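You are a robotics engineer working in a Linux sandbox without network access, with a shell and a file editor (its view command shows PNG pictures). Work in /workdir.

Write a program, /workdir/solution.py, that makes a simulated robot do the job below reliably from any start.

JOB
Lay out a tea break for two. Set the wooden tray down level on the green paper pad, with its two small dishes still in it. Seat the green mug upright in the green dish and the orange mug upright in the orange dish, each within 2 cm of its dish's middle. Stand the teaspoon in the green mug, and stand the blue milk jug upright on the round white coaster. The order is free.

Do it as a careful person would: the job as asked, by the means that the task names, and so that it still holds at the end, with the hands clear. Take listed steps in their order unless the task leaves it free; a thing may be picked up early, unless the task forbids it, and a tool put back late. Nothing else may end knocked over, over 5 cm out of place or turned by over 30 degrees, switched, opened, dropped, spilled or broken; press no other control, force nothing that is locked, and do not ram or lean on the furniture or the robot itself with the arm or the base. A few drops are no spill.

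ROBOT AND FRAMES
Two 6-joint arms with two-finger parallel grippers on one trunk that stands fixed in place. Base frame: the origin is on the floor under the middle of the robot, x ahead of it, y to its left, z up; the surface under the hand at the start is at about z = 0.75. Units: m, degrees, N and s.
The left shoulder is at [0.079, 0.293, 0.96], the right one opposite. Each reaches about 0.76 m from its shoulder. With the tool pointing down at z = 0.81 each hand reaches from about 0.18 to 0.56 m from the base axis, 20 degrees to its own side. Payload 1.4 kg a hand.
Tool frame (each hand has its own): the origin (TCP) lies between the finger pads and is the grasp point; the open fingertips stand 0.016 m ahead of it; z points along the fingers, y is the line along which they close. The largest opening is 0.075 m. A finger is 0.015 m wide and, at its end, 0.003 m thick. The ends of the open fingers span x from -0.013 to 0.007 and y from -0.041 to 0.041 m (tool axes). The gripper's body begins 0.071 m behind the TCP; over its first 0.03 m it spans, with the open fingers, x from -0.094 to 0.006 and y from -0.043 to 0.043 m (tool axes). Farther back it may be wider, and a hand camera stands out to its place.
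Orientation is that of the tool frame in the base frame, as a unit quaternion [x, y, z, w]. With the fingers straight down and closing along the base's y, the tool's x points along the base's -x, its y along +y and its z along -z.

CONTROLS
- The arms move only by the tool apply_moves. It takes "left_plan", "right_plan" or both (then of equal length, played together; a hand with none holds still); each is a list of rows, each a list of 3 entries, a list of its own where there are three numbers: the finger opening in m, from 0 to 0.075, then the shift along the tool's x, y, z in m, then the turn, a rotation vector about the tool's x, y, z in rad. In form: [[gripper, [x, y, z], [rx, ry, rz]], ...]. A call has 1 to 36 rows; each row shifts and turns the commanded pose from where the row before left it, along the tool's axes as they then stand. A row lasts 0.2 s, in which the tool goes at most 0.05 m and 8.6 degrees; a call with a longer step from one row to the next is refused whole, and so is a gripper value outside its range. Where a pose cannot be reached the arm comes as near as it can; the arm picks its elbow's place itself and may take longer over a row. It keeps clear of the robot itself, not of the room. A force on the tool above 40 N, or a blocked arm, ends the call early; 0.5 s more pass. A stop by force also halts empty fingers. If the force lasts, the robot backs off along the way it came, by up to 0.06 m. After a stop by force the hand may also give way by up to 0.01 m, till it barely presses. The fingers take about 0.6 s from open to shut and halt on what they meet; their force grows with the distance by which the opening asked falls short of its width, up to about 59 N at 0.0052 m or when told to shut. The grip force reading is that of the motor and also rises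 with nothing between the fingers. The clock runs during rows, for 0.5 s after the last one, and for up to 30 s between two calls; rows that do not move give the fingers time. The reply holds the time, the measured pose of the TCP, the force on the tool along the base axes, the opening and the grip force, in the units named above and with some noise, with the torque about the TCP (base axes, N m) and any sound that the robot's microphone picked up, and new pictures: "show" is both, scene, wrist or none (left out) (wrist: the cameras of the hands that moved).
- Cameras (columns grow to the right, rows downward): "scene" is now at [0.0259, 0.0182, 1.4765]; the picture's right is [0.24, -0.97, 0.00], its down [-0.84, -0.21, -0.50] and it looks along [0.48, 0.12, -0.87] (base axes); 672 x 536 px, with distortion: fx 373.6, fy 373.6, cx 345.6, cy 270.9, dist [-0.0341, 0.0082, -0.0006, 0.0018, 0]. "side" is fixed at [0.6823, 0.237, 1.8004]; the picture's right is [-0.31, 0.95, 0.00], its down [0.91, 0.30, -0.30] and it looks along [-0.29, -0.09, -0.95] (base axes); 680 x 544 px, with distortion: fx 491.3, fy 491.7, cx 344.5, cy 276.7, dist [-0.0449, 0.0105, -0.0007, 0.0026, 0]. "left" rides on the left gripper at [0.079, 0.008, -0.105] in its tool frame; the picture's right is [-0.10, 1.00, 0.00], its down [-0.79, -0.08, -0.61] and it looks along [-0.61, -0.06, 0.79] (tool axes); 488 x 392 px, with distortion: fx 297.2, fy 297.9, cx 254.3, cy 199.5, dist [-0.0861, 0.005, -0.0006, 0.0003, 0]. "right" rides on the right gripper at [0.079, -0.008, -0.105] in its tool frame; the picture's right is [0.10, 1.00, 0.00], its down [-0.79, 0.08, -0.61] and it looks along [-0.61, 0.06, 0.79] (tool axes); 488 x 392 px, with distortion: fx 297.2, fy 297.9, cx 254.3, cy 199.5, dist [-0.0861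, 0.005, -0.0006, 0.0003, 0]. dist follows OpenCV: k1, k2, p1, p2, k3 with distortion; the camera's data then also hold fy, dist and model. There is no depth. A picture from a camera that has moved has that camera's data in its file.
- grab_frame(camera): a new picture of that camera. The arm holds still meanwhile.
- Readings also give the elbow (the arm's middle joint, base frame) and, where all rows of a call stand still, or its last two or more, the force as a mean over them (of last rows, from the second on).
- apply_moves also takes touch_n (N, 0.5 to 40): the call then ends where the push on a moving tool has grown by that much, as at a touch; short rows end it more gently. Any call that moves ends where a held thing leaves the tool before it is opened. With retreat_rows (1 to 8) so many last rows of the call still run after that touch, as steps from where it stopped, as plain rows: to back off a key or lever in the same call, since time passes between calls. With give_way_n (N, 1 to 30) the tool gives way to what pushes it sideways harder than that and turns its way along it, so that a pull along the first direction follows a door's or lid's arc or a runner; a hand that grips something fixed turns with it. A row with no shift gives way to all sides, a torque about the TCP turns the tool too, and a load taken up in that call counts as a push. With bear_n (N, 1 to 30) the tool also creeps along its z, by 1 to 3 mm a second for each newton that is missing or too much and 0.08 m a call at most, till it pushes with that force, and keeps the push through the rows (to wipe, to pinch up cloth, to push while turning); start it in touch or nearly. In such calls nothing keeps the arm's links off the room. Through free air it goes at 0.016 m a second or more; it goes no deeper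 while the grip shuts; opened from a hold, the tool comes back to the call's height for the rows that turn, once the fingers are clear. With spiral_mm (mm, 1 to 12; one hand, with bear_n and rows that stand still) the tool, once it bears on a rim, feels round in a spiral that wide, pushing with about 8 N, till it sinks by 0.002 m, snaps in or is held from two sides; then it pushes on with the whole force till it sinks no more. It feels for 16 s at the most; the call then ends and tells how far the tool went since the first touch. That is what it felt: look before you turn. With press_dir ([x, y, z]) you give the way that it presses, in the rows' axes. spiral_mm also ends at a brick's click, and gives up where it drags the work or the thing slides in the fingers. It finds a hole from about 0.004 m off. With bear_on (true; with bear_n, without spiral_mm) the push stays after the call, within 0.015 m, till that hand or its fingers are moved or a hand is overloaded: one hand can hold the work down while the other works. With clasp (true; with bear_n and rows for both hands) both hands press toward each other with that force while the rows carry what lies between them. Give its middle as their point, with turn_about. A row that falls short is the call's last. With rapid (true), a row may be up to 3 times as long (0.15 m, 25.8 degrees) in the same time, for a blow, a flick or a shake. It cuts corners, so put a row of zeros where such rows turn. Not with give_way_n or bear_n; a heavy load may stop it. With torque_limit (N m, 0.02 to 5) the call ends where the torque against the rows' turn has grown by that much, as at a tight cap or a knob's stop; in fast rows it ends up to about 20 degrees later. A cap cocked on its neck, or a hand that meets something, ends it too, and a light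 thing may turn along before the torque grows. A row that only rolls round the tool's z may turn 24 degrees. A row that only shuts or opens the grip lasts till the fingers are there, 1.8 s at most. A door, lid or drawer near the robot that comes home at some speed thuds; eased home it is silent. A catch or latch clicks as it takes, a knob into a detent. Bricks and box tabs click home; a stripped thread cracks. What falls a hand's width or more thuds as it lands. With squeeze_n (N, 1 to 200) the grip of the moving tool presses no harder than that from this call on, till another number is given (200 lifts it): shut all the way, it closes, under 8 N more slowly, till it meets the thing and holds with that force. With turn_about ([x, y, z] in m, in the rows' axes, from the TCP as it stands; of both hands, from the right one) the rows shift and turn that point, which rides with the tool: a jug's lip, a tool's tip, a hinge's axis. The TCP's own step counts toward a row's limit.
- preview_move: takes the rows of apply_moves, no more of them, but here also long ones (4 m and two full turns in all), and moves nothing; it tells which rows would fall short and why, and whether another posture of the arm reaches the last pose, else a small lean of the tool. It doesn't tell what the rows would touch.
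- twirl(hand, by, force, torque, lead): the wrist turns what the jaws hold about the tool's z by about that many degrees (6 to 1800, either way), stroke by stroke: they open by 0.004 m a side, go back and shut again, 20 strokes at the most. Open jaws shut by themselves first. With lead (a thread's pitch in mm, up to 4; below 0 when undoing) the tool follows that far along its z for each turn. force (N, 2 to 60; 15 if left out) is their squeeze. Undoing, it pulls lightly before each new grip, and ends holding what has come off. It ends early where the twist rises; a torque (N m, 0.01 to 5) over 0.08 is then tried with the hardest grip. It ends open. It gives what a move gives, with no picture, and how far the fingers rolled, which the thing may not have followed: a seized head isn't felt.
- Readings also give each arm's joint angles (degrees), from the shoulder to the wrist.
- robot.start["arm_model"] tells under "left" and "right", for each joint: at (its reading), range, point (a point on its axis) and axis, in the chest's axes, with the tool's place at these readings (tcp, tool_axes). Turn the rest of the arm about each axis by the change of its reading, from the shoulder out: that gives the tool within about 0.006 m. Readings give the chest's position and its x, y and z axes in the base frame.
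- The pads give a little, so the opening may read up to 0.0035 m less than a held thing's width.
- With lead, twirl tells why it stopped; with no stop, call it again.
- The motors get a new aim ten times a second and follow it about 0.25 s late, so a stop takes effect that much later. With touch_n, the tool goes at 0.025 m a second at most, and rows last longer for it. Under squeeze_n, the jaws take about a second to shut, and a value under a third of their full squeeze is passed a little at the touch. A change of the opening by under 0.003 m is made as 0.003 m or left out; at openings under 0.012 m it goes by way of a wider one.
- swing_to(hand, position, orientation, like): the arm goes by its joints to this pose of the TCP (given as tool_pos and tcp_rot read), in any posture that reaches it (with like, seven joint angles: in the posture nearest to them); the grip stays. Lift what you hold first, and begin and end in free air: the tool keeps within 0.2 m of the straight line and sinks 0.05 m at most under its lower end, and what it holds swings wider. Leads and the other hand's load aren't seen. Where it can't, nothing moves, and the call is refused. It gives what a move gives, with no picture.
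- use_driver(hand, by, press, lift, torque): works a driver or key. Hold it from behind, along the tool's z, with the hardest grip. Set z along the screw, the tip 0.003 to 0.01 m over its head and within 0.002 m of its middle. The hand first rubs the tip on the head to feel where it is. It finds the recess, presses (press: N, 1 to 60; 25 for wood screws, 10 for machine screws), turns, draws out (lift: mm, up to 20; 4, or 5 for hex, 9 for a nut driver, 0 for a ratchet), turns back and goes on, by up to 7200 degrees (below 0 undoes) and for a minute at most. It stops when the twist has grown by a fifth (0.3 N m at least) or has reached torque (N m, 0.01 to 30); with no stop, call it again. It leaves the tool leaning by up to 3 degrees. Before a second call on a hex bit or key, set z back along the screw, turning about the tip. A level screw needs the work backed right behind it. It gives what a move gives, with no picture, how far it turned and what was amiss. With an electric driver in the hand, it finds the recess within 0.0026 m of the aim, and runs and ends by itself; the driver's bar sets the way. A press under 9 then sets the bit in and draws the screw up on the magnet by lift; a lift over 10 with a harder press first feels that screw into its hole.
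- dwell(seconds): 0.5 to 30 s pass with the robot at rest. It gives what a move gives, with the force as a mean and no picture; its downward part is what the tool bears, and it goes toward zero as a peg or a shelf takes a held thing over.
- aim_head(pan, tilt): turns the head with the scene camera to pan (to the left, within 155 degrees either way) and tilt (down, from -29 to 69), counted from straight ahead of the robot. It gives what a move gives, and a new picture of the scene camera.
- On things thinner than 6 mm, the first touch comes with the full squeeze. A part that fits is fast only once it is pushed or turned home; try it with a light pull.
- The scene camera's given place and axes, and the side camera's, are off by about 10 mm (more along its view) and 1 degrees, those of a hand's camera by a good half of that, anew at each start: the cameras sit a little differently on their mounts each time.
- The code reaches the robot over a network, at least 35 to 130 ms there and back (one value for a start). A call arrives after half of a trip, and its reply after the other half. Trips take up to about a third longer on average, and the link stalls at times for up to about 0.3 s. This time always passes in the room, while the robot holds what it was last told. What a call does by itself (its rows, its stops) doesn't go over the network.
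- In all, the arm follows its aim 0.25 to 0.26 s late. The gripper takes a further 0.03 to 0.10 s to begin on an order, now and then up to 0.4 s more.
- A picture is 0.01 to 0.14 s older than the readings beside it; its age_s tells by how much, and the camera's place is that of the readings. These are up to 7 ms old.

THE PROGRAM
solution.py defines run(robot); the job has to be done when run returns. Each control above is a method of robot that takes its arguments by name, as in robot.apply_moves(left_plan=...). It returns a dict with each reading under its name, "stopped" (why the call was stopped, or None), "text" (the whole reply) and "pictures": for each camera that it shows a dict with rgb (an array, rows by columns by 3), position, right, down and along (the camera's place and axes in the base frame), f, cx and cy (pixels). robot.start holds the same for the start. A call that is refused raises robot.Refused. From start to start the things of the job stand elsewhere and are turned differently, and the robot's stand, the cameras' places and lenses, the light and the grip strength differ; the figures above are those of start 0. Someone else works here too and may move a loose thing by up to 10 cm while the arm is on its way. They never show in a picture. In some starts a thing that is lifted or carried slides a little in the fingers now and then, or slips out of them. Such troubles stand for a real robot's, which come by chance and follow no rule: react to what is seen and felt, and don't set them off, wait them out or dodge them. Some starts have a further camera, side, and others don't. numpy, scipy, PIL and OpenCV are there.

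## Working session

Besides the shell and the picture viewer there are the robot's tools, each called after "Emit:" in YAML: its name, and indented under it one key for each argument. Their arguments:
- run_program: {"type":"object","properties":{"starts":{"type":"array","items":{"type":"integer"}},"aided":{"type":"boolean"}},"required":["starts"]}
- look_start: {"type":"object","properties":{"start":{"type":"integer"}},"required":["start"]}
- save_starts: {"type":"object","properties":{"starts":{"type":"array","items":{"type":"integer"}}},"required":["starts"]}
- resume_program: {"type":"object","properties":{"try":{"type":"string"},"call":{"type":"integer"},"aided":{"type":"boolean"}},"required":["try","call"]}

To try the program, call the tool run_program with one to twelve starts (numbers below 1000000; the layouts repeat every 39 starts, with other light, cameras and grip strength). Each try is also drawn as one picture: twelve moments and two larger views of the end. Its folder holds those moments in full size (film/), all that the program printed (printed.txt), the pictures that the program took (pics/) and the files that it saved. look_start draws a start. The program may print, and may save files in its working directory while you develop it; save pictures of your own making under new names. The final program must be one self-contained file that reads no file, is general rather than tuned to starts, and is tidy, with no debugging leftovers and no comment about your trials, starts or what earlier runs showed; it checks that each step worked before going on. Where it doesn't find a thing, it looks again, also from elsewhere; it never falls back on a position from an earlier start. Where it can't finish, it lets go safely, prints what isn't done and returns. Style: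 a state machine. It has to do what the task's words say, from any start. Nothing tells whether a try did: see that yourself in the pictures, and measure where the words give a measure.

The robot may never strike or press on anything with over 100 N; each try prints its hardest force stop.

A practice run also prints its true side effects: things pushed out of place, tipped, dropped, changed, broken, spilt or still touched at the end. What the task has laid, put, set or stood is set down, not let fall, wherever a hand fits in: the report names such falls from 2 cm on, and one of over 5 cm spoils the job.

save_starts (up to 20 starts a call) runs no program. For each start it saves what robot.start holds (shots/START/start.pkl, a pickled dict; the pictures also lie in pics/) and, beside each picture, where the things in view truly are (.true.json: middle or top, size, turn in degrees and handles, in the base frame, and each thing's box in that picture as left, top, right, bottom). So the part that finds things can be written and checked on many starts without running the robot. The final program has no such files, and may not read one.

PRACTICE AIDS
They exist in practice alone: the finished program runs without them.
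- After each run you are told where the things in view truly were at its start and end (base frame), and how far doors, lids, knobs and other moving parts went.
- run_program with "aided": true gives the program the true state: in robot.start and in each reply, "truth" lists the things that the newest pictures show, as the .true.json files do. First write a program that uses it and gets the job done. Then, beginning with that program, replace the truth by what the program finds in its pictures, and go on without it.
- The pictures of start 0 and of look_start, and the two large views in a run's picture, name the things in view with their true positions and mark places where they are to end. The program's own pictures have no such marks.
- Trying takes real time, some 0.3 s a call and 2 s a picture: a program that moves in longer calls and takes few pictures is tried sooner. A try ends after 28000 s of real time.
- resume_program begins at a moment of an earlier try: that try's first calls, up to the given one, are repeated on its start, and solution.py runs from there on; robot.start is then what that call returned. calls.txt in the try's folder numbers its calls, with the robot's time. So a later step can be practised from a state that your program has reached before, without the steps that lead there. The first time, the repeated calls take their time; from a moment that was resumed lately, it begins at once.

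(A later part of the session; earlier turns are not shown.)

```bash
cd /workdir && cat prog/f_job.py | sed -n 1,330p
```

```text
# ---------------------------------------------------------------- the job

TRIES_PER_THING, MOST_SEARCHES, MOST_DETOURS, MOST_STOPS = 20, 2, 3, 20
HEAD_TILT = 55


class TeaBreak:
    """The state machine. Each state is a method that returns the next one, or None at the end.

    begin -> survey -> choose -> approach -> grasp -> lift -> carry -> set_down -> let_go -> survey ... -> finish
    A hand's first task begins with calibrate, and what goes into the tray passes through bring_near before carry.
    A thing that is not seen leads to search, a failed check to back_off, and a stopped move to recover.
    A thing that no hand can take where it lies goes from approach to drag.
    """

    def __init__(self, robot):
        self.robot = robot
        self.scene = Scene(robot.start)
        self.planner = Planner(self.scene)
        self.arms = {side: Arm(robot, self.scene, side) for side in SIDES}
        self.pan = robot.start["head pan, tilt"][0]
        self.plan, self.seen_from_hand = None, False
        self.tries, self.vain_searches, self.stops = Counter(), Counter(), 0
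        self.hindrance = {}   # what keeps a thing from its place
        self.calibrated = set()

    # ---- helpers

    @property
    def arm(self):
        return self.arms[self.plan.side]

    @property
    def into_mug(self):
        return self.plan.name == "spoon" and self.plan.final

    @property
    def arrival_height(self):
        return MUG_HEIGHT + 0.015 if self.into_mug else GRIPS[self.plan.name].lift

    def look(self, camera, wanted=()):
        return self.scene.observe(self.robot.grab_frame(camera=camera)["pictures"][camera], camera, wanted)

    def look_ahead(self, pan):
        reply = self.robot.aim_head(pan=pan, tilt=HEAD_TILT)
        self.scene.read(reply)
        return self.scene.observe(reply["pictures"]["scene"], "scene", SHAPES)

    def travel(self, arm, target, pace=FAST, carried=None):
        arm.trim = np.zeros(6)
        arm.follow(self.planner.route(arm.side, arm.pose, target, arm.gap if carried else arm.opening, carried), pace)

    def park(self):
        for arm in self.arms.values():
            parked = tool_pose(arm.side, PARKED[arm.side])
            if distance(arm.pose, parked) > 0.04:
                self.travel(arm, parked)

    def in_place(self, name):
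        if {name, SUPPORTS[name]} & self.scene.missing:
            return False
        if name == "spoon":
            return self.scene.spoon_in_mug()
        pose = self.scene.pose(name)
        x, y = (np.linalg.inv(self.scene.pose(SUPPORTS[name])) @ pose)[:2, 3]
        if name == "tray":
            return abs(x) < 0.025 and abs(y) < 0.045 and tilt_of(pose) < 4
        return np.hypot(x, y) < (0.013 if name in DISHES else 0.024) and tilt_of(pose) < 7

    def is_held(self):
        least, most = GRIPS[self.plan.name].holding
        return least < self.arm.gap < most

    def has_rolled(self):
        return self.plan.name == "spoon" and self.arm.gap < SPOON_EDGEWISE

    def has_slid(self):
        return distance(np.linalg.inv(self.scene.in_hand(self.plan.name)), self.plan.hold) > 0.011

    def grasp_pose(self):
        return self.scene.pose(self.plan.name) @ self.plan.grasp

    def still_fits(self, planned, must_show=True):
        """Looks from the hand, and tells whether the thing stands as the plan assumed."""
        name, side = self.plan.name, self.plan.side
        self.seen_from_hand |= name in self.look(side, [name] if must_show else [])
        step = step_between(planned, self.scene.pose(name))
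        unmoved = np.linalg.norm(step[:3]) < 0.04 and np.degrees(abs(step[3:])).max() < 15
        return name not in self.scene.missing and unmoved and joint_room(joints_for(side, self.grasp_pose())) > -3

    def follow_support(self, camera):
        """Looks, and keeps the goal with what the thing is to stand on. Tells whether that was still in its place."""
        support = SUPPORTS[self.plan.name]
        before = self.scene.pose(support)
        inside_mug = self.into_mug and (self.scene.pose("spoon") - before)[2, 3] < MUG_HEIGHT / 2
        self.look(camera, [support] if self.plan.final and not inside_mug else [])
        moved = (self.scene.pose(support) - before)[:2, 3] * self.plan.final
        self.plan.goal = shift(*moved) @ self.plan.goal
        return np.hypot(*moved) < 0.03

    def release_pose(self, height=0.0):
        return shift(z=height) @ self.plan.goal @ np.linalg.inv(self.scene.in_hand(self.plan.name))

    def line_up(self, height, tolerance):
        """Brings the held thing to a height above its goal. Tells whether the goal stayed in its place meanwhile."""
        for _ in range(3):
            target = self.release_pose(height)
            self.arm.go(target)
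            if not self.follow_support(self.plan.side):
                return False
            self.arm.make_up_for(target)
            if distance(self.arm.pose, self.release_pose(height)) < tolerance:
                break
        return True

    # ---- states

    def begin(self):
        """A first look, past the arms. It only serves to move them aside; all things are then sought anew."""
        self.look("scene", SHAPES)
        self.scene.missing = set(SHAPES)
        return self.survey

    def survey(self):
        """Looks the table over with the arms out of the way."""
        self.park()
        self.look_ahead(self.pan)
        return self.choose

    def choose(self):
        """Plans the move of the first thing that is not in its place."""
        for name in SUPPORTS:
            if self.in_place(name):
                continue
            lost = self.scene.missing & {name, SUPPORTS[name]}
            if self.tries[name] >= TRIES_PER_THING:
                self.hindrance[name] = "it did not come to rest there"
            elif any(self.vain_searches[thing] >= MOST_SEARCHES for thing in lost):
                self.hindrance[name] = "not found: " + ", ".join(sorted(lost))
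            elif lost or self.scene.missing - set(self.vain_searches):
                return self.search
            else:
                self.plan = self.planner.plan(name)
                if self.plan:
                    self.tries[name] += 1
                    return self.approach if self.plan.side in self.calibrated else self.calibrate
                self.hindrance[name] = "no hand can take it there"
        return self.finish

    def search(self):
        """Looks for missing things with the other cameras and from other places."""
        if "side" in self.robot.start["pictures"]:
            self.look("side", self.scene.missing)
        for side, lookout in LOOKOUTS:
            if self.scene.missing:
                self.travel(self.arms[side], lookout)
                self.look(side, self.scene.missing)
            if self.scene.missing:
                self.look_ahead(self.pan + (25 if side == "left" else -25))
        self.vain_searches.update(self.scene.missing)
        self.scene.unsteady |= self.scene.missing & set(VESSELS)
        self.park()
        return self.choose

    def calibrate(self):
        """Shows a hand's camera the tray and what is near it, which brings out the errors of that arm's joints."""
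        arm = self.arm
        self.calibrated.add(arm.side)
        if "tray" in self.scene.known():
            self.travel(arm, viewpoint(arm.side, self.scene.pose("tray")))
            self.look(arm.side)
        return self.approach

    def approach(self):
        """Brings the hand near in two stages and looks after each, since the thing may have been moved."""
        arm, planned = self.arm, self.scene.pose(self.plan.name)
        arm.opening, self.seen_from_hand = self.plan.opening, False
        self.travel(arm, standoff(arm.side, self.grasp_pose()))
        if not self.still_fits(planned):
            return self.back_off
        for _ in range(3):
            near = standoff(arm.side, self.grasp_pose(), 0.035, 0.005)
            arm.go(near)
            arm.make_up_for(near)
            if not self.still_fits(planned):
                return self.back_off
            off = distance(arm.pose, standoff(arm.side, self.grasp_pose(), 0.035, 0.005))
            if off < 0.004:
                break
        if not self.seen_from_hand or off > 0.015:
            return self.back_off
        return self.drag if self.plan.drags else self.grasp

    def drag(self):
        """Presses the shut fingertips on the thing, and draws it along the table."""
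        arm, start = self.arm, self.grasp_pose()
        arm.set_fingers(0, GRIPS["spoon"].squeeze)
        arm.go(shift(z=0.015) @ start)
        arm.settle(shift(z=0.015) @ start)
        for pose in (start, self.plan.goal @ self.plan.grasp):
            arm.go(shift(z=-0.015) @ pose, GENTLE)
        arm.relax()
        arm.go(shift(z=0.04) @ arm.pose)
        self.scene.move(self.plan.name, self.plan.goal)
        self.scene.missing.add(self.plan.name)
        return self.survey

    def grasp(self):
        """Slides the fingers over the thing, and shuts them once they are seen to be in place."""
        plan, arm, planned = self.plan, self.arm, self.scene.pose(self.plan.name)
        must_show = plan.name != "spoon"   # from so low down, its steel may look just like the table
        for _ in range(3):
            target = self.grasp_pose()
            arm.go(target)
            if not self.still_fits(planned, must_show) or distance(arm.pose, target) > 0.015:
                return self.back_off
            if distance(arm.pose, self.grasp_pose()) < 0.003:
                break
            arm.make_up_for(target)
        if plan.name == "spoon":
            arm.go(shift(z=-0.012) @ arm.pose, GENTLE)
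        arm.set_fingers(0, GRIPS[plan.name].squeeze, rows=8)
        if not self.is_held():
            return self.back_off
        plan.origin = self.scene.pose(plan.name)
        self.scene.attach(plan.name, arm.side, np.linalg.inv(plan.hold))
        return self.lift

    def lift(self):
        """Raises the thing a little, and puts it back if it does not stay fast between the fingers."""
        plan, arm = self.plan, self.arm
        arm.load, arm.trim = (SHAPES[plan.name].weight, self.scene.centre_in_hand(plan.name)), np.zeros(6)
        raised = tool_pose(arm.side, reaching(arm.side, shift(z=GRIPS[plan.name].lift) @ arm.pose, BENT))
        arm.go(raised)
        arm.settle(raised, 0.006)
        self.look(arm.side)
        if not self.is_held():
            return self.recover
        if self.has_slid() and tilt_of(plan.origin) < 4:
            self.plan = replace(plan, goal=plan.origin, final=False)
            return self.set_down
        return self.bring_near if plan.final and plan.name in (*DISHES, "spoon") else self.carry

    def bring_near(self):
        """Takes the thing to beside the tray. It only goes on from there if the grip is still sound."""
        plan, arm = self.plan, self.arm
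        halt = self.planner.halt(arm.side, plan.name, self.release_pose(self.arrival_height))
        if halt is not None and not self.has_rolled():
            self.travel(arm, halt, STEADY, plan.name)
            self.look(arm.side)
        if not self.is_held():
            return self.recover
        if self.has_rolled() or self.has_slid() and tilt_of(plan.origin) < 4:
            self.plan = self.planner.new_goal(plan, False)
        return self.carry

    def carry(self):
        """Takes the thing to above its goal, and checks the grip and the goal there."""
        plan, arm, height = self.plan, self.arm, self.arrival_height
        self.travel(arm, self.release_pose(height), SLOW if plan.name == "tray" else STEADY, plan.name)
        arm.make_up_for(self.release_pose(height))
        unmoved = all([self.follow_support(camera) for camera in ("scene", arm.side)])
        if not self.is_held():
            return self.recover
        in_reach = joint_room(joints_for(arm.side, self.release_pose())) > -4
        if not plan.final or unmoved and in_reach and self.line_up(height, 0.008):
            return self.set_down
        self.plan = self.planner.new_goal(plan, plan.detours < MOST_DETOURS)
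        return self.carry

    def set_down(self):
        """Lines the thing up just above its goal, then lowers it until it stands."""
        arm = self.arm
        if not self.line_up(0.012, 0.003):
            self.plan = self.planner.new_goal(self.plan, self.plan.detours < MOST_DETOURS)
            return self.carry
        for depth in (0.0,) if self.into_mug else (0.004, 0.011):
            arm.go(self.release_pose(-depth), GENTLE)
            if (arm.pose - self.release_pose())[2, 3] < 0.002:
                break
        return self.let_go

    def let_go(self):
        plan, arm, scene = self.plan, self.arm, self.scene
        arm.relax()
        if self.into_mug:
            scene.lose("spoon")
        else:
            scene.detach(plan.name, plan.goal[2, 3])
        arm.set_fingers(min(arm.gap + 0.02, OPEN))
        arm.go(standoff(arm.side, arm.pose, 0.07, 0.02))
        self.look(arm.side, {plan.name} & set(VESSELS))
        scene.unsteady |= scene.missing & set(VESSELS)
        return self.survey

    def back_off(self):
        """Draws the empty hand clear, to start again from a new look."""
        arm = self.arm
        self.planner.failed.append(self.plan)
        arm.relax()
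        arm.set_fingers(self.plan.opening)
        arm.go(standoff(arm.side, arm.pose, 0.04, 0.04))
        return self.survey

    def recover(self):
        """After a stop: carries on with what is still held, or looks for what has slipped out."""
        self.stops += 1
        if self.plan is None or self.stops > MOST_STOPS + 2:
            return self.survey if self.stops <= MOST_STOPS else self.finish
        if self.scene.held(self.plan.name):
            if self.is_held():
                return self.carry if self.stops <= MOST_STOPS else self.let_go
            self.scene.lose(self.plan.name)
        return self.back_off

    def finish(self):
        for name, support in SUPPORTS.items():
            if not self.in_place(name):
                why = self.hindrance.get(name, "the arms were stopped too often")
                print(f"Not done: the {name} is not in its place at the {support} ({why}).")


def run(robot):
    job = TeaBreak(robot)
    state = job.begin
    while state:
        try:
            state = state()
        except (Stopped, robot.Refused):
            state = job.recover
```

```bash
cd /workdir && cat prog/d_planner.py | sed -n 1,300p
```

```text
# ---------------------------------------------------------------- planning

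ROBOT_PLATE = (np.eye(4), [(0, *PLATE_HALF, 0.01, TABLE, PLATE_TOP + 0.005)])
PARKED = {side: joints_for(side, shift(0.25, 0.52 * sign, 1.02) @ pointing(45 * sign, 10))
          for side, sign in zip(SIDES, (1, -1))}
LOOKOUTS = [(side, shift(*ARM_BASE[side]) @ turn("z", swing * sign) @ shift(0.24, 0, 0.05) @ pointing(0))
            for swing in (0, 95, -40, 45) for side, sign in zip(SIDES, (1, -1))]
FULL_SQUEEZE = 200


@dataclass
class Grip:
    """How a kind of thing is taken."""
    opening: float   # of the fingers on the way in and out, at most
    holding: tuple   # the openings that mean it is held
    lift: float      # how far it is raised at either end of its way
    squeeze: float = FULL_SQUEEZE


GRIPS = {"tray": Grip(0.03, (0.002, 0.016), 0.03), "green mug": Grip(0.04, (0.001, 0.02), 0.033),
         "orange mug": Grip(0.04, (0.001, 0.02), 0.033), "jug": Grip(OPEN, (0.001, 0.07), 0.025),
         "spoon": Grip(0.034, (0.0008, 0.012), 0.04, 25)}

SPOON_DROOP = 5          # allowed for in a spoon held by its end, which can only give way downwards
SPOON_EDGEWISE = 0.004   # a narrower grip means that its stem has rolled over between the fingers
SLIDE_ROOM = 0.0075      # extra room under a carried vessel, in case it slides down between the fingers
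TIP_LEAD = 0.016         # how far the fingertips stand ahead of the tool's origin


@dataclass
class Plan:
    name: str
    side: str
    grasp: np.ndarray     # the tool in the thing's frame as the fingers shut
    hold: np.ndarray      # the same once the thing has settled between them
    origin: np.ndarray    # where the thing stood
    goal: np.ndarray      # where it is to end
    final: bool           # if not, the goal is a spot from which it is easier to take
    cost: float
    drags: bool = False   # the thing is not lifted, but drawn along the table
    detours: int = 0      # how often the goal has been chosen anew on the way

    @property
    def opening(self):
        across_middle = np.hypot(*self.grasp[:2, 3]) < 0.02
        return min(GRIPS[self.name].opening, 0.012 if self.drags else OPEN if across_middle else 0.04)


def cost_of(plan):
    return plan.cost if plan else np.inf


# Each of these gives a batch of grasps, the holds that they settle into, and their costs.

def tray_grasps():
    """Pinches of a long wall near its middle, and of a short wall, where the hand can tilt to reach farther."""
    wall, along, heading, tilt, lean = grid((0, 180), (-0.012, 0, 0.012), (-90, 90), np.arange(-10, 56, 5), (0, 2, 4))
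    tips = turn("z", wall) @ shift(0.003 - TRAY_HALF[0], along, TRAY_FLOOR + 0.007)
    hold = pointing(heading, tilt) @ shift(z=-TIP_LEAD)
    long_walls = tips @ turn("y", -lean) @ hold, tips @ hold, 0.25 * lean + 40 * abs(along) + (tilt / 45) ** 2
    wall, along, heading, tilt = grid((-1, 1), np.arange(-0.05, 0.021, 0.005), (0, 180), np.arange(20, 56, 5))
    tips = shift(along, wall * (TRAY_HALF[1] - 0.003), TRAY_FLOOR + 0.005 + 0.005 * np.sin(np.radians(tilt)))
    hold = turn("z", heading) @ tips @ pointing(0, tilt) @ shift(z=-TIP_LEAD)
    short_walls = hold, hold, 1.5 + ((along - 0.01) / 0.035) ** 2 + ((tilt - 40) / 30) ** 2
    return tuple(map(np.concatenate, zip(long_walls, short_walls)))


def rim_pinches(radius, height, places):
    """Pinches of a vessel's rim. The most slanted ones serve a vessel that lies on its side."""
    around, heading, tilt = grid(places, (-90, 90), np.arange(-10, 71, 10))
    depth = np.interp(tilt, (30, 40, 50, 70), (0.012, 0.008, 0.001, -0.003))   # slanted, the finger soon meets the rim
    grasp = turn("z", around) @ shift(radius, 0, height - depth) @ pointing(heading, tilt) @ shift(0.005)
    return grasp, grasp, (tilt / 30) ** 2 + 0.4 * (abs(wrap(around)) < 60)


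def mug_grasps():
    """Pinches of the rim, away from the handle."""
    return rim_pinches(MUG_RADIUS - 0.002, MUG_HEIGHT, np.arange(45, 316, 15))


def jug_grasps():
    """Grasps across the neck and, as a second choice, pinches of the rim; all between spout and handle."""
    off, end, tilt = grid(np.arange(-50, 51, 10), (0, 180), np.arange(20, 81, 5))
    clear_of_handle = (end == 0) | (abs(off) + tilt / 2 < 71)
    off, end, tilt = off[clear_of_handle], end[clear_of_handle], tilt[clear_of_handle]
    neck = shift(z=0.085 + 0.008 * ramp(tilt, 60, 80)) @ pointing(end + off, tilt) @ shift(0.003, 0, 0.002)
    rim, _, rim_cost = rim_pinches(0.028, 0.1, np.r_[45:136:15, 225:316:15])
    grasp = np.concatenate([neck, rim])
    return grasp, grasp, np.r_[1.2 * (off / 50) ** 4 + ((tilt - 55) / 35) ** 2, np.maximum(rim_cost, 4)]


def spoon_grasps():
    """Fingertip pinches across the stem: square ones near its end, and any at its arch, which stands higher."""
    tilts = np.arange(-40, 51, 10)
    at_end = grid((-0.096, -0.086), (0, 180), 0, tilts, 0)
    at_arch = grid((-0.064, -0.05), (0, 180), np.arange(-60, 61, 15), tilts, (-20, -12, -6, 0, 6, 12, 20))
    along, heading, skew, tilt, lean = np.hstack([at_end, at_arch])
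    tips = transform(pointing(0, tilt, lean), [(x, y, 0) for x in (0.0054, -0.008) for y in (-0.006, 0.006)])
    seat = shift(along, 0, 0.001 - tips[..., 2].min(1))
    hold = pointing(heading, tilt, lean) @ shift(z=-TIP_LEAD)
    cost = (skew / 22) ** 2 + (lean / 8) ** 2 + 0.6 * (tilt / 45) ** 2
    cost += 0.2 * (along == -0.096) + 0.8 * (along == -0.05)
    droop = -SPOON_DROOP * (along < -0.08)
    return seat @ turn("z", skew) @ hold, seat @ turn("y", droop) @ hold, cost


def drawn_along(name, pose, heading, length):
    """The pose of a lying thing after a pull. A vessel swings round as it trails behind its handle."""
    handle = shift(*transform(pose, [HANDLE_HOLE])[0])
    across = np.radians(wrap(heading - yaw_of(pose))) * (name in VESSELS)
    swing = np.degrees(across - 2 * np.arctan(np.tan(across / 2) * np.exp(-length / 0.085)))
    return handle @ turn("z", heading) @ shift(length) @ turn("z", swing - heading) @ np.linalg.inv(handle) @ pose


def presses(name, pose):
    """The shut fingertips set on the spoon's bowl or end, or into the handle of a vessel that lies on its side."""
    spots = transform(pose, [HANDLE_HOLE] if name in VESSELS else [(0, 0, 0.004), (SPOON_END + 0.012, 0, 0.004)])
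    tilts, rolls = (10, 25, 40, 45, 50, 55), (-75, -50, 0, 50, 75)
    spot, heading, tilt, roll = grid(range(len(spots)), np.arange(0, 360, 10), tilts, rolls)
    attitude = pointing(heading, tilt) @ turn("z", roll)   # rolled on its side, the hand reaches farther
    corners = transform(attitude, [(x, y, TIP_LEAD) for x in (0.0054, -0.008) for y in (-0.003, 0.003)])
    lowest = corners[np.arange(len(corners)), corners[..., 2].argmin(1)]
    touch = np.c_[(lowest + corners.mean(1))[:, :2] / 2, lowest[:, 2]]
    press = np.linalg.inv(pose) @ shift(*(spots[spot] - touch).T) @ attitude
    cost = spot + (tilt / 50) ** 2 + 0.5 * (roll / 75) ** 2
    if name in VESSELS:
        body = [(np.eye(4), SHAPES[name].solids[:-1])]
        cost += 8 * ramp(nearest_solid(*placed_balls((press, finger_balls(0))), body), 0.002, -0.008)
    return press, press, cost


GRASPS = {"tray": tray_grasps(), "green mug": mug_grasps(), "orange mug": mug_grasps(), "jug": jug_grasps(),
          "spoon": spoon_grasps()}


def sound_grasps(name):
    """The grasps that will do for a thing's final move; the spoon only goes into the mug if it is held by its end."""
    fingertips = GRASPS[name][1] @ shift(z=TIP_LEAD)
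    return [values[(fingertips[:, 0, 3] < -0.08) | (name != "spoon")] for values in GRASPS[name]]


def nearest_solid(points, radii, obstacles):
    """The least distance from each set of balls to the obstacles."""
    least = np.full(points.shape[:-2], 1.0)
    for pose, solids in obstacles:
        x, y, z = np.moveaxis((points - pose[:3, 3]) @ pose[:3, :3], -1, 0)
        for middle, half_x, half_y, rounding, bottom, top in solids:
            dx, dy = abs(x - middle) - half_x, abs(y) - half_y
            flat = np.hypot(np.maximum(dx, 0), np.maximum(dy, 0)) + np.minimum(np.maximum(dx, dy), 0) - rounding
            tall = np.maximum(z - top, bottom - z)
            gap = np.hypot(np.maximum(flat, 0), np.maximum(tall, 0)) + np.minimum(np.maximum(flat, tall), 0)
            least = np.minimum(least, (gap - radii).min(-1))
    return least


def above_table(points, radii):
    return (points[..., 2] - radii).min(-1) - TABLE


def placed_balls(*sets):
    points = np.concatenate([transform(pose, balls[:, :3]) for pose, balls in sets], -2)
    return points, np.concatenate([balls[:, 3] for _, balls in sets])


def standoff(side, tool, back=0.075, up=0.03):
    """The pose in easy reach that is nearest to one behind and above a grasp."""
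    straightest = np.minimum(reaching(side, tool)[..., 2], BENT)
    return tool_pose(side, reaching(side, shift(z=up) @ tool @ shift(z=-back), straightest))


def viewpoint(side, target):
    """A tool pose from which the hand's camera has a place on the table in full view."""
    x, y = target[:2, 3] - ARM_BASE[side][:2]
    reach = np.clip(np.hypot(x, y) - 0.16, 0.2, 0.4)
    swing, tilt = np.degrees([np.arctan2(y, x), np.arctan2(np.hypot(x, y) - reach + 0.08, 0.35)]) - (0, 18)
    return shift(*ARM_BASE[side]) @ turn("z", swing) @ shift(reach, 0, 0.05) @ pointing(0, tilt)


def line(side, start, end, by_joints=False):
    """Joint angles along a straight way of the tool, or of the joints."""
    first, last = reaching(side, np.array([start, end]))
    count = 2 + int(max(distance(start, end) / 0.015, abs(last - first).max() / 4))
    if by_joints:
        return np.linspace(first, last, count)
    step = step_between(start, end)
    poses = np.array([start @ nudge(step * t) for t in np.linspace(0, 1, count)])
    return reaching(side, poses, min(first[2], last[2], BENT))


def high_ways(side, start, end):
    """The direct way, then ways that go up, across and down, ever higher."""
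    top = max(start[2, 3], end[2, 3])
    raised = [[standoff(side, pose, 0, top + rise - pose[2, 3]) for pose in (start, end)]
              for rise in (0, 0.02, 0.04, 0.07, 0.1, 0.14, 0.2)]
    for (first, last), by_joints in product([(start, end), *raised], (False, True)):
        yield np.vstack([line(side, start, first), line(side, first, last, by_joints), line(side, last, end)])


def level_ways(side, start, end, height):
    """Tool poses at one height between two poses, straight and bowed to all sides, each with how far it is bowed."""
    bows = (0, -0.05, 0.05, -0.11, 0.11)
    for by_joints in (False, True):
        straight = tool_pose(side, line(side, at_height(start, height), at_height(end, height), by_joints))
        bulge = np.sin(np.linspace(0, np.pi, len(straight)))
        for x, y in product(bows, bows):
            yield at_height(shift(x * bulge, y * bulge) @ straight, height), np.hypot(x, y)


class Planner:
    """Picks the hand, the grasp and the goal that cost least, and finds ways that keep clear of things."""

    def __init__(self, scene, ignored=()):
        self.scene, self.ignored = scene, ignored
        self.failed = []   # plans that came to nothing

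    def dislike(self, name, grasps):
        """A cost for grasps that are like those that failed."""
        marks = [(0, 0, TIP_LEAD), (0, 0, -0.03), (0.03, 0, 0)]
        apart = (transform(grasps, marks) - transform(plan.grasp, marks) for plan in self.failed if plan.name == name)
        return sum(np.exp(-np.linalg.norm(offsets, axis=2).mean(1) / 0.015) for offsets in apart)

    def obstacles(self, *without):
        names = [name for name in self.scene.known() if name not in without + self.ignored]
        return [(self.scene.pose(name), SHAPES[name].solids) for name in names] + [ROBOT_PLATE]

    def clearance(self, side, joints, gap, target=None, carried=False):
        """The room round the arm. The fingers may touch the target, and so may the rest of the arm if it is carried."""
        links = link_poses(side, joints)
        moving = with_contents(target) if carried else ()
        points, radii = placed_balls((links[-1], PALM_BALLS), *[(links[i], balls) for i, balls in LINK_BALLS.items()])
        room = np.minimum(nearest_solid(points, radii, self.obstacles(*moving)), above_table(points, radii))
        points, radii = placed_balls((links[-1], finger_balls(gap)))
        if target in VESSELS:
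            room = np.minimum(room, above_table(points, radii))
        beside = self.obstacles(target, *moving, "pad", "coaster") if target else self.obstacles()
        return np.minimum(room, nearest_solid(points, radii, beside))

    def thing_clearance(self, name, poses, *without):
        return nearest_solid(*placed_balls((poses, SKINS[name])), self.obstacles(*with_contents(name), *without))

    def station_cost(self, side, name, tools, carried):
        """How awkward it is to take or leave a thing with these tool poses; infinite if it cannot be done."""
        grip, flat = GRIPS[name], tools.reshape(-1, 4, 4)
        joints, lifted = joints_for(side, flat), joints_for(side, shift(z=grip.lift) @ flat)
        room = np.minimum(joint_room(joints), joint_room(lifted) + 3)
        cost = np.full(len(flat), np.inf)
        usable = np.flatnonzero(room > 0)
        for part in np.array_split(usable, 1 + len(usable) // 2000):
            behind = joints_for(side, standoff(side, flat[part], 0.05, 0.01))
            clear = np.minimum(self.clearance(side, joints[part], grip.opening, name, carried),
                               self.clearance(side, behind, grip.opening, name, carried))
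            cost[part] = np.where(clear > 0.002, 2 * np.exp(-room[part] / 10) + 4 * np.exp(-clear / 0.01), np.inf)
        cost += ramp(np.minimum(joints[:, 2], lifted[:, 2]), BENT + 5, BENT - 10)
        return cost.reshape(tools.shape[:-2])

    def goals(self, name):
        """The poses in which a thing may end, and what each costs."""
        if name in DISHES:
            return self.mug_goals(name)
        return {"tray": self.tray_goals, "jug": self.jug_goals, "spoon": self.spoon_goals}[name]()

    def tray_goals(self):
        quarter, skew, along = grid((0, 90, 180, 270), (-20, -10, 0, 10, 20), (-0.03, -0.015, 0, 0.015, 0.03))
        goals = levelled(self.scene.pose("pad"), TABLE + PAD_HEIGHT) @ shift(0, along) @ turn("z", quarter + skew)
        swing = wrap(yaw_of(goals) - yaw_of(self.scene.pose("tray")))
        cost = (swing / 50) ** 2 + (skew / 12) ** 2 + (along / 0.018) ** 2 + 0.5 * (skew != 0)
        return goals, cost + self.crowding("tray", goals, "pad")

    def mug_goals(self, name):
        """In the dish, with the handle away from the other dish."""
        dish = self.scene.pose(DISHES[name])
        goals = levelled(dish, dish[2, 3] + DISH_SEAT) @ turn("z", np.arange(0, 360, 10)) @ shift(-0.003)
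        cost = self.crowding(name, goals, "pad", *with_contents("tray"), *DISHES)
        for other in set(DISHES.values()) & set(self.scene.known()) - {DISHES[name]}:
            handle_gap = distance(goals @ shift(0.07, 0, -DISH_SEAT), self.scene.pose(other)) - MUG_RADIUS
            cost += 4 * np.exp(-(handle_gap - 0.01) / 0.015)
        return goals, cost

    def jug_goals(self):
        """In the coaster's middle, or a little nearer to the robot."""
        off, towards, yaw = grid((0, 0.006, 0.012, 0.018), (150, 180, 210), np.arange(0, 360, 6))
        middle = shift(*self.scene.pose("coaster")[:2, 3], TABLE + COASTER_HEIGHT)
        goals = middle @ turn("z", towards) @ shift(off) @ turn("z", yaw)
        return goals, (off / 0.01) ** 2 + self.crowding("jug", goals, "coaster")

    def spoon_goals(self):
        """Upright or nearly so, with the tip just above the mug's floor."""
        towards, lean, roll = grid(np.arange(0, 360, 30), (0, 9, 18), np.arange(0, 360, 15))
        once = (lean > 0) | (towards == 0)
        towards, lean, roll = towards[once], lean[once], roll[once]
        tip = turn("z", towards) @ shift(-0.018 * np.tan(np.radians(lean)), 0, MUG_FLOOR + 0.006)
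        goals = shift(*self.scene.pose("green mug")[:3, 3]) @ tip @ turn("y", lean) @ turn("z", roll) @ SPOON_UPRIGHT
        return goals, (lean / 18) ** 2

    def crowding(self, name, poses, *without):
        clear = self.thing_clearance(name, poses, *without)
        return np.where(clear > 0, 3 * np.exp(-np.maximum(clear, 0) / 0.008), np.inf)

    def finishing_costs(self, side, name, holds, goals, goal_costs):
        """For each hold, the best of the goals and its cost."""
```

```bash
cd /workdir && cat prog/c_scene.py | sed -n 330,754p
```

```text
        self.unsteady |= {name} & set(VESSELS)
        self.spoon_has_fallen |= name == "spoon"

    def put(self, name, pose, deviation=STANDING):
        carrier = "tray" if name in DISHES.values() and "tray" in self.base else None
        self.reset(name, carrier, np.linalg.inv(self.pose(carrier)) @ pose if carrier else pose, deviation)

    def move(self, name, pose):
        """Puts a thing where it has been found, and leaves its contents where they are."""
        contents = {dish: self.pose(dish) for dish in with_contents(name)[1:] if dish in self.base}
        for thing, place in {name: pose, **contents}.items():
            toppled = LYING if on_its_side(place) else LEANING if self.may_lean(place) else STANDING
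            self.put(thing, place, toppled if thing in self.unsteady else STANDING)
        self.set_down.discard(name)

    def may_lean(self, pose):
        return "tray" in self.base and distance(pose, self.pose("tray")) < 0.19

    def mugs_in_tray(self):
        standing = [mug for mug in DISHES if mug in self.base and not self.held(mug)]
        return [mug for mug in standing if "tray" in self.base and distance(self.pose(mug), self.pose("tray")) < 0.08]

    def mug_in(self, dish):
        """The mug that stands in a dish, or None."""
        for mug in self.known():
            if DISHES.get(mug) == dish and dish in self.base and not self.held(mug):
                return mug if distance(self.pose(mug), self.pose(dish)) < 0.03 else None

    def shove_tray(self, motion):
        """Moves the tray with all that stands in it. Returns the things that were put anew."""
        shoved = ["tray", *self.mugs_in_tray()]
        for name in shoved:
            self.put(name, motion @ self.pose(name))
        return shoved

    def floor_under(self, name, x, y):
        """The height at which a thing would stand at these places."""
        floor = np.full(np.shape(x), TABLE + TRAY_FLOOR * (name in DISHES.values()))
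        for support, half, rise in (("pad", PAD_HALF, PAD_HEIGHT), ("coaster", 0.035, COASTER_HEIGHT),
                                    ("tray", TRAY_HALF, TRAY_FLOOR), ("green dish", 0.025, DISH_SEAT),
                                    ("orange dish", 0.025, DISH_SEAT)):
            if support in self.base and SHAPES[support].level < SHAPES[name].level:
                pose = self.pose(support)
                over = (abs((np.stack([x, y], -1) - pose[:2, 3]) @ pose[:2, :2]) < half).all(-1)
                floor = np.where(over, np.maximum(floor, pose[2, 3] + rise), floor)
        return floor

    def layers(self, camera, names):
        """What the camera should see, back to front. Layers without a paint only hide others."""
        eye = self.pose(camera + " camera")

        def order(name):
            above_all = self.held(name) and name != "spoon"
            return above_all, SHAPES[name].level, -np.hypot(*(self.pose(name) - eye)[:2, 3])

        def end_in_view(mug, height):
            return ((np.linalg.inv(self.pose(mug)) @ eye)[2, 3] - height) * np.sign(height - MUG_HEIGHT / 2) > 0.01

        def layer(owner, paint, pose, pieces):
            seen = self.as_seen(camera, owner, pose)
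            return owner, paint, [transform(seen, piece) for piece in pieces]

        layers = [layer(name, paint, self.pose(name), pieces)
                  for name in sorted(names, key=order) for paint, pieces in SHAPES[name].parts
                  if paint not in MUG_ENDS or end_in_view(name, pieces[0][0, 2])]
        layers.append(layer("plate", None, np.eye(4), [oblong(*PLATE_HALF, PLATE_TOP)]))
        for side, gap in self.gap.items():
            if side == camera:
                empty = gap > 0.02 and side not in [self.parent[name] for name in self.known()]
                layers.append(layer(side, "dark" if empty else None, self.pose(side), finger_pieces(gap)))
                layers.append(layer(side, None, self.pose(side), palm_pieces(gap)))
            else:
                layers.append(layer(side, None, np.eye(4), arm_pieces(side, self.joints[side], gap)))
        return layers

    def sensitivity(self, view, camera, owner, points, normals):
        """How far outline points move along their normals, in pixels, with each entry of the state."""
        across = normals * view.focal / points[:, 2:]
        push = np.c_[across, -(across * points[:, :2]).sum(1) / points[:, 2]]
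        rows = np.zeros((len(points), len(self.mean)))
        for sign, leaf in ((1, owner), (-1, camera + " camera")):
            for node in self.lineage(leaf):
                pose = self.seen_from(camera, self.pose(node))
                local = np.c_[push @ pose[:3, :3], np.cross(points - pose[:3, 3], push) @ pose[:3, :3]]
                rows[:, self.slot[node]] += sign * local @ self.lever.get(node, np.eye(6))
        return rows

    def stem_end(self, view, camera, names):
        """The end of the spoon's stem as one more edge, if it shows clearly; little else fixes it lengthwise."""
        y, x = np.meshgrid(np.linspace(-0.008, 0.008, 33), SPOON_END - np.arange(-60, 45) * 0.0005)
        pose = self.as_seen(camera, "spoon", self.pose("spoon"))
        points = transform(pose, np.dstack([x, y, np.interp(x, STEM_X, STEM_Z)]))
        pixels = view.pixels(points)
        if not view.inside(pixels).all() or view.sample(self.hidden_from(view, camera, "spoon", names), pixels).any():
            return []
        strip = view.sample(view.colour, pixels)
        beside = np.linspace(strip[:, :2].mean(1), strip[:, -2:].mean(1), 33, axis=1)
        steel = ramp(np.sort(np.linalg.norm((strip - beside) * (1, 1, 0.2), axis=2))[:, -5], 0.06, 0.16)
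        end = np.argmax(np.cumsum(steel - 0.5))
        if not 10 < end < len(steel) - 10 or steel[:end].mean() < 0.7 or steel[end + 6:end + 30].max() > 0.5:
            return []
        expected, outward = pixels[60, 16], pixels[61, 16] - pixels[59, 16]
        outward /= np.hypot(*outward)
        rows = self.sensitivity(view, camera, "spoon", points[60, 16, None], outward[None])
        return [(rows, [(pixels[end, 16] - expected) @ outward], [3], [60])]

    def fit(self, view, camera, names):
        """Moves the estimate until the outlines lie on the picture's edges. Returns the new covariance."""
        prior, information = self.mean.copy(), np.linalg.inv(self.covariance)
        total = information
        for narrowing in (1, 0.6, 0.3, 0.15, 0, 0):
            layers = self.layers(camera, names)
            layer, behind, points, normals = view.trace(layers)
            found = []
            for number in np.unique(layer):
                (owner, paint, _), own = layers[number - 1], layer == number
                rows = self.sensitivity(view, camera, owner, points[own], normals[own])
                doubt = np.sqrt(((rows @ self.covariance) * rows).sum(1).max())
                reach = max(3, int(narrowing * min(4 + 2.5 * doubt, 50)))
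                offsets, sure = view.edges(paint, backdrops(layers)[behind[own]], points[own], normals[own], reach)
                found.append((rows, offsets, sure / max(2, own.sum() / 15), np.full(own.sum(), reach)))
            if "spoon" in names and camera in SIDES and narrowing < 0.5:
                found += self.stem_end(view, camera, names)
            if not found:
                break
            rows, offsets, weights, reaches = map(np.concatenate, zip(*found))
            step = np.zeros(len(prior))
            for tolerance in (1, 0.5, 0.3, 0.2):
                trust = weights / (1 + ((offsets - rows @ step) / np.maximum(tolerance * reaches, 1.2)) ** 2) ** 2
                total = information + rows.T @ (rows * trust[:, None])
                step = np.linalg.solve(total, rows.T @ (trust * offsets) - information @ (self.mean - prior))
            self.mean = self.mean + step
        return np.linalg.inv(total)

    def note_table(self, view, camera):
        """Adds the large stretches of bare table top that a picture shows, as points a centimetre apart."""
        x, y = np.meshgrid(np.arange(-0.2, 1.3, 0.01), np.arange(-1, 1, 0.01))
        spots = transform(self.seen_from(camera, shift(z=TABLE)), np.dstack([x, y, 0 * x]))
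        pixels = view.pixels(spots)
        bare = view.inside(pixels) & (spots[..., 2] > 0.1) & (view.sample(view.maps["table"], pixels) > 0.5)
        bare = cv2.morphologyEx(bare.astype(np.uint8), cv2.MORPH_OPEN, np.ones((3, 3), np.uint8))
        stretch = cv2.connectedComponents(bare)[1]
        large = (bare > 0) & (np.bincount(stretch.ravel())[stretch] > 300)
        self.bare_table = np.unique(np.vstack([self.bare_table, np.c_[x[large], y[large]]]).astype(np.float32), axis=0)

    def table_margin(self, poses):
        """How far poses lie within the outline of all the table top that has been seen."""
        if len(self.bare_table) < 3:
            return np.full(len(poses), np.inf)
        outline = cv2.convexHull(self.bare_table)[:, 0]
        sides = np.roll(outline, -1, 0) - outline
        inward = sides[:, ::-1] * (-1, 1) / np.hypot(*sides.T)[:, None]
        return (poses[:, :2, 3] @ inward.T - (outline * inward).sum(1)).min(1)

    def is_bare(self, poses, radius):
        """Whether the table top has been seen bare all round poses."""
        seen = cKDTree(self.bare_table).query_ball_point(poses[:, :2, 3], radius, return_length=True)
        return seen > 0.93 * np.pi * (radius / 0.01) ** 2

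    def hidden_from(self, view, camera, name, others):
        """The pixels in which the robot or other things may cover a thing."""
        covering = [other for other in others if other != name and {name, other} != set(DISHES.values())
                    and SHAPES[other].level >= SHAPES[name].level]
        layers = self.layers(camera, covering)
        if name == "spoon" and self.spoon_in_mug():   # its stem, sticking out, is not to be taken for a spoon beyond
            layers.append((name, None, [transform(self.seen_from(camera, self.pose("green mug")), ABOVE_MOUTH)]))
        return view.draw(layers).clip(0, 1)

    def likely_spots(self, camera, name, others):
        """Upright poses, on the table within the arms' reach, at which a thing is to be sought."""
        x, y = grid(np.arange(0.05, 0.96, 0.005), np.arange(-0.75, 0.75, 0.005))
        poses = shift(x, y, self.floor_under(name, x, y))
        eye = self.pose(camera + " camera")
        likely = (np.hypot(x - 0.06, abs(y) - 0.3) < 0.88) & (self.table_margin(poses) > -0.02)
        likely &= distance(poses, eye) < 2.8 * (eye[2, 3] - TABLE)
        if name == "spoon":   # one that lies far from the tea things belongs to other work
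            likely &= "pad" in self.base and distance(poses, self.pose("pad")) < 0.68
        for other in others:
            if {name, other} <= set(with_contents("tray")):
                likely &= distance(poses, self.pose(other)) < (0.08 if "tray" in (name, other) else 0.15)
        if camera not in SIDES and name not in self.unsteady:
            likely &= sum(distance(poses, place) < 0.04 for place in self.refuted[name]) < 2
        return poses[likely]

    def candidates(self, view, camera, name, others):
        """A few poses at which the colours suit a standing thing best."""
        if name == "tray" and camera in SIDES and not set(DISHES.values()) & set(others):
            return
        shape = SHAPES[name]
        hidden, poses = self.hidden_from(view, camera, name, others), self.likely_spots(camera, name, others)
        if name != "tray" and len(shape.yaws) > 1:   # the first probe is round, and narrows the places down
            poses = poses[view.ranking(shape.probes[:1], self.as_seen(camera, name, poses), hidden)[:300]]
        poses = (poses[:, None] @ turn("z", np.array(shape.yaws))).reshape(-1, 4, 4)
        poses = poses[view.ranking(shape.probes, self.as_seen(camera, name, poses), hidden)]
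        for _ in range(3):
            if len(poses):
                score, share = view.match(shape.probes, self.as_seen(camera, name, poses[:1]), hidden)
                if score[0] > FOUND and share[0] > shape.findable:
                    yield poses[0]
                poses = poses[distance(poses, poses[0]) > 0.05]

    def toppled_candidates(self, view, camera, name, others):
        """For each of several ways to lean or lie, the pose in which a vessel covers the most of its paint."""
        wall = self.paint_gain(view, camera, name, others)
        ends = [(view.maps[paint] - 0.3) * (wall != 0) if name in DISHES else wall for paint in MUG_ENDS]
        spots = self.likely_spots(camera, name, others)[::3]
        if not len(spots):
            return
        best_spot = spots[view.coverage(self.seen_from(camera, spots), wall).argmax()]
        near = spots[distance(spots, best_spot) < 0.07]
        leaning = [(20, 0), (40, 0), (65, 0)] if self.may_lean(best_spot) else []
        for tilt, roll in leaning + [(tilt, roll * way) for tilt, roll in SHAPES[name].lying for way in (1, -1)]:
            attitude = turn("y", tilt) @ turn("z", roll) @ shift(z=-MUG_HEIGHT / 2)
            resting = shift(z=-transform(attitude, SHAPES[name].parts[0][1][0])[:, 2].min()) @ attitude
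            poses = (near[:, None] @ turn("z", np.arange(0, 360, 12)) @ resting).reshape(-1, 4, 4)
            scores = view.coverage(self.seen_from(camera, poses), wall, *ends, wall * (roll != 0))
            if scores.max() > 5:
                yield poses[scores.argmax()]
                if roll:   # its ends are easily mistaken for each other
                    opposite = poses[:, :3, 2] @ poses[scores.argmax(), :3, 2] < -0.8
                    yield poses[opposite][scores[opposite].argmax()]

    def misgiving(self, name, pose):
        """What speaks against a pose of a vessel that may have toppled, since others can have much the same outline."""
        last = self.pose(name)
        foot_has_moved = distance(pose @ END_FOR_END, last) < distance(pose, last)
        has_stood_up = on_its_side(last) and not on_its_side(pose)
        refuted = sum(distance(pose, other) < 0.05 and pose[:3, 2] @ other[:3, 2] > 0.8 for other in self.refuted[name])
        return 0.1 * foot_has_moved + 0.1 * has_stood_up + 0.2 * refuted

    def search(self, view, camera, name, others):
        """The candidate that its outline bears out best, or None. Tray and dishes bear out each other."""
        poses = list(self.candidates(view, camera, name, others))
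        if name in DISHES.values():
            return poses[0] if poses else None
        if name == "tray" and poses:   # its walls have several edges side by side
            poses = poses[0] @ shift([0, -0.015, 0.015, 0, 0], [0, 0, 0, -0.015, 0.015])
        if name in self.unsteady:
            poses += self.toppled_candidates(view, camera, name, others)
        best, best_share = None, -1 if name == "tray" else OUTLINED - 0.05
        for pose in poses:
            trial = deepcopy(self)
            trial.move(name, pose)
            trial.fit(view, camera, [*others, name])
            if name in VESSELS:
                handle = turn("z", trial.handle_turn(view, camera, name, others))
                pose = pose @ handle
                trial.move(name, trial.pose(name) @ handle)
                trial.fit(view, camera, [*others, name])
            share = trial.outline_share(view, camera, name, others)
            if name in self.unsteady & set(self.base):
                share -= self.misgiving(name, pose)
            if share > best_share:
                best, best_share = pose, share + 0.05
        return best

    def tray_motion(self, view, camera, name, pose, others):
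        """If a thing in the tray has been found at a new pose, and the tray has gone along with it: their motion."""
        if "tray" not in self.base or name not in self.base or name not in (*DISHES.values(), *self.mugs_in_tray()):
            return None
        if distance(pose, self.pose(name)) < 0.02:
            return None
        best, best_share = None, max(self.outline_share(view, camera, "tray", others), OUTLINED) + 0.1
        for angle in (0, -20, 20):
            motion = shift(*pose[:2, 3]) @ turn("z", angle) @ shift(*-self.pose(name)[:2, 3])
            trial = deepcopy(self)
            names = {name, *others, *trial.shove_tray(motion)}
            trial.fit(view, camera, names)
            share = trial.outline_share(view, camera, "tray", names)
            if share > best_share:
                best, best_share = motion, share
        return best

    def paint_gain(self, view, camera, name, others):
        """For each pixel: above zero if a vessel's paint stands out there, below if not, zero where it is hidden."""
        paint = SHAPES[name].parts[0][0]
        below = self.layers(camera, [other for other in others if other not in VESSELS])
        behind = backdrops(below)[view.draw(below)]
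        level = ((view.colour - behind) * contrast_axis(PAINTS[paint], behind)).sum(2)
        near_paint = cv2.dilate(view.maps[paint], np.ones((5, 5), np.uint8))
        return (ramp(level, 0.1, 0.5) * near_paint - 0.3) * (self.hidden_from(view, camera, name, others) == 0)

    def handle_turn(self, view, camera, name, others):
        """By how much a vessel must be turned for its handle to lie where the picture shows one."""
        if on_its_side(self.pose(name)):
            return 0
        (paint, pieces), gain = SHAPES[name].parts[0], self.paint_gain(view, camera, name, others)
        pose, angles = self.seen_from(camera, self.pose(name)), np.arange(0, 360, 10)
        masks = (view.draw([(name, paint, [transform(turned, piece) for piece in pieces])])
                 for turned in pose @ turn("z", angles))
        areas = np.array([gain[mask > 0].sum() for mask in masks]) * (pose[2, 3] / view.focal[0]) ** 2
        settled = np.degrees(np.sqrt(self.covariance[self.slot[name], self.slot[name]][5, 5])) < 8
        return angles[np.argmax(areas + (2e-4 if settled else 3e-5) * (angles == 0))]

    def check_spoon_side(self, view, camera, names):
        """Takes the spoon to lie on its other side if its outline is then borne out clearly better."""
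        shares = []
        for turned_over in (self.turned_over, not self.turned_over):
            trial = deepcopy(self)
            trial.turned_over = turned_over
            trial.loosen("spoon", STANDING / 2)
            trial.fit(view, camera, names)
            shares.append(trial.outline_share(view, camera, "spoon", names))
        if shares[1] > max(shares[0] + 0.08, OUTLINED):
            self.turned_over = not self.turned_over
            self.loosen("spoon", STANDING / 2)

    def outline_share(self, view, camera, name, others):
        """How much of a thing's outline, as far as it is in sight, lies on an edge of its paint."""
        layers = self.layers(camera, {name, *others})
        layer, behind, points, normals = view.trace(layers)
        hits = []
        for number in np.unique(layer):
            (owner, paint, _), own = layers[number - 1], layer == number
            if owner == name:
                offsets, sure = view.edges(paint, backdrops(layers)[behind[own]], points[own], normals[own], 5)
                hits.extend((sure > 0.3) & (abs(offsets) < 1.3 + 0.001 * view.focal[0] / points[own, 2]))
        return sum(hits) / (len(hits) + 5)

    def judge(self, view, camera, name, others):
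        """True if the picture shows the thing in its place, False if it is not there, None if there is no telling."""
        mug = self.mug_in(name)
        if mug:
            return True if mug in others and self.judge(view, camera, mug, others) else None
        least_outline = OUTLINED
        if name == "tray" and camera not in SIDES and not self.held(name):
            least_outline += 0.1   # shifted along its walls, it would still keep much of its outline
        elif any(self.judge(view, camera, dish, others) for dish in with_contents(name)[1:] if dish in others):
            return True
        score, share = view.match(SHAPES[name].probes, self.as_seen(camera, name, self.pose(name)[None]),
                                  self.hidden_from(view, camera, name, others))
        if share[0] < IN_SIGHT:
            return None
        if score[0] > FOUND:
            if camera not in SIDES or name not in VESSELS:
                return True
            least_outline = 0.33 if name in self.unsteady else 0.1   # near by, its paint alone suits many poses
        return bool(self.outline_share(view, camera, name, others) > least_outline)

    def sees_spoon_in_mug(self, view):
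        """Compares the green mug's mouth with how it looked while empty, when the head was turned the same way."""
        x, y = np.meshgrid(*[np.linspace(-0.03, 0.03, 41)] * 2)
        pose = self.seen_from("scene", shift(*self.pose("green mug")[:3, 3]))
        mouth = view.sample(view.colour, view.pixels(transform(pose, np.dstack([x, y, np.full_like(x, MUG_HEIGHT)]))))
        if not self.spoon_in_mug():
            self.empty_mouths.append((view.given_pose, mouth))
        alike = [empty for eye, empty in self.empty_mouths if np.allclose(eye, view.given_pose, atol=0.03)]
        return bool(alike) and changed_share(alike[-1], mouth) > 0.04

    def observe(self, picture, camera, wanted=()):
        """Updates the estimate from a picture, and searches it for wanted things that are not where they were.

        Returns the names of the things that it shows.
        """
        self.casts[camera].append(colour_cast(picture))
        view = View(picture, np.median(self.casts[camera], 0))
        if camera not in SIDES:
            self.base[camera + " camera"] = view.given_pose
            self.note_table(view, camera)
        for name in self.known():
            self.loosen(name, SLIDE if self.parent[name] in SIDES else DRIFT)
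        wanted = [name for name in SHAPES if name in wanted and not (name in self.base and self.held(name))]
        # Pictures show too little of the spoon to follow it while it is in a hand or in the mug.
        names = [name for name in self.known()
                 if name not in self.missing and not (name == "spoon" and self.parent[name])]
        if camera in SIDES and self.spoon_has_fallen and "spoon" in set(names) & set(wanted):
            self.check_spoon_side(view, camera, names)
        prior = self.mean.copy()

        def refit():
            self.mean = prior.copy()
            return self.fit(view, camera, names)

        def move(name, pose):
            self.move(name, pose)
            for thing in with_contents(name):
                prior[self.slot[thing]] = 0

        def seek(name):
            pose = self.search(view, camera, name, names)
            if pose is None:
                if self.mug_in(name) in names:   # too little of the dish shows for it to be found anew
                    names.append(name)
                return
            motion = self.tray_motion(view, camera, name, pose, names)
            if motion is None:
                move(name, pose)
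            else:
                for thing in self.shove_tray(motion):
                    prior[self.slot[thing]] = 0
                    names.extend({thing} - set(names))
            names.extend({name} - set(names))

        covariance = refit()
        for name in names:
            if self.parent[name] == camera and self.judge(view, camera, name, names) is False:
                self.loosen(name, 2 * IN_HAND)   # it may have slid far between the fingers
                covariance = refit()
        gone = [name for name in names if self.judge(view, camera, name, names) is False]
        if gone:
            names = [name for name in names if name not in gone]
            if camera in SIDES:
                for name in set(gone) & set(wanted):
                    self.refuted[name].append(self.pose(name))
            covariance = refit()
        in_mug = set()
        if camera == "scene" and "spoon" in wanted and "green mug" in names and self.sees_spoon_in_mug(view):
            in_mug.add("spoon")
        sought = [name for name in wanted if name not in names and name not in in_mug]
        for name in sought:
            if name not in names:
                seek(name)
        if set(sought) & set(names):
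            covariance = refit()
        for name in set(wanted) & set(names) & set(VESSELS) - self.set_down:
            angle = self.handle_turn(view, camera, name, names)
            if angle:
                move(name, self.pose(name) @ turn("z", angle))
                covariance = refit()
        self.covariance = covariance
        shown = in_mug | {name for name in names if self.judge(view, camera, name, names)}
        self.missing = (self.missing | set(sought)) - shown
        if camera in SIDES:
            self.refuted.update({name: [] for name in shown - self.unsteady})
        return shown
```

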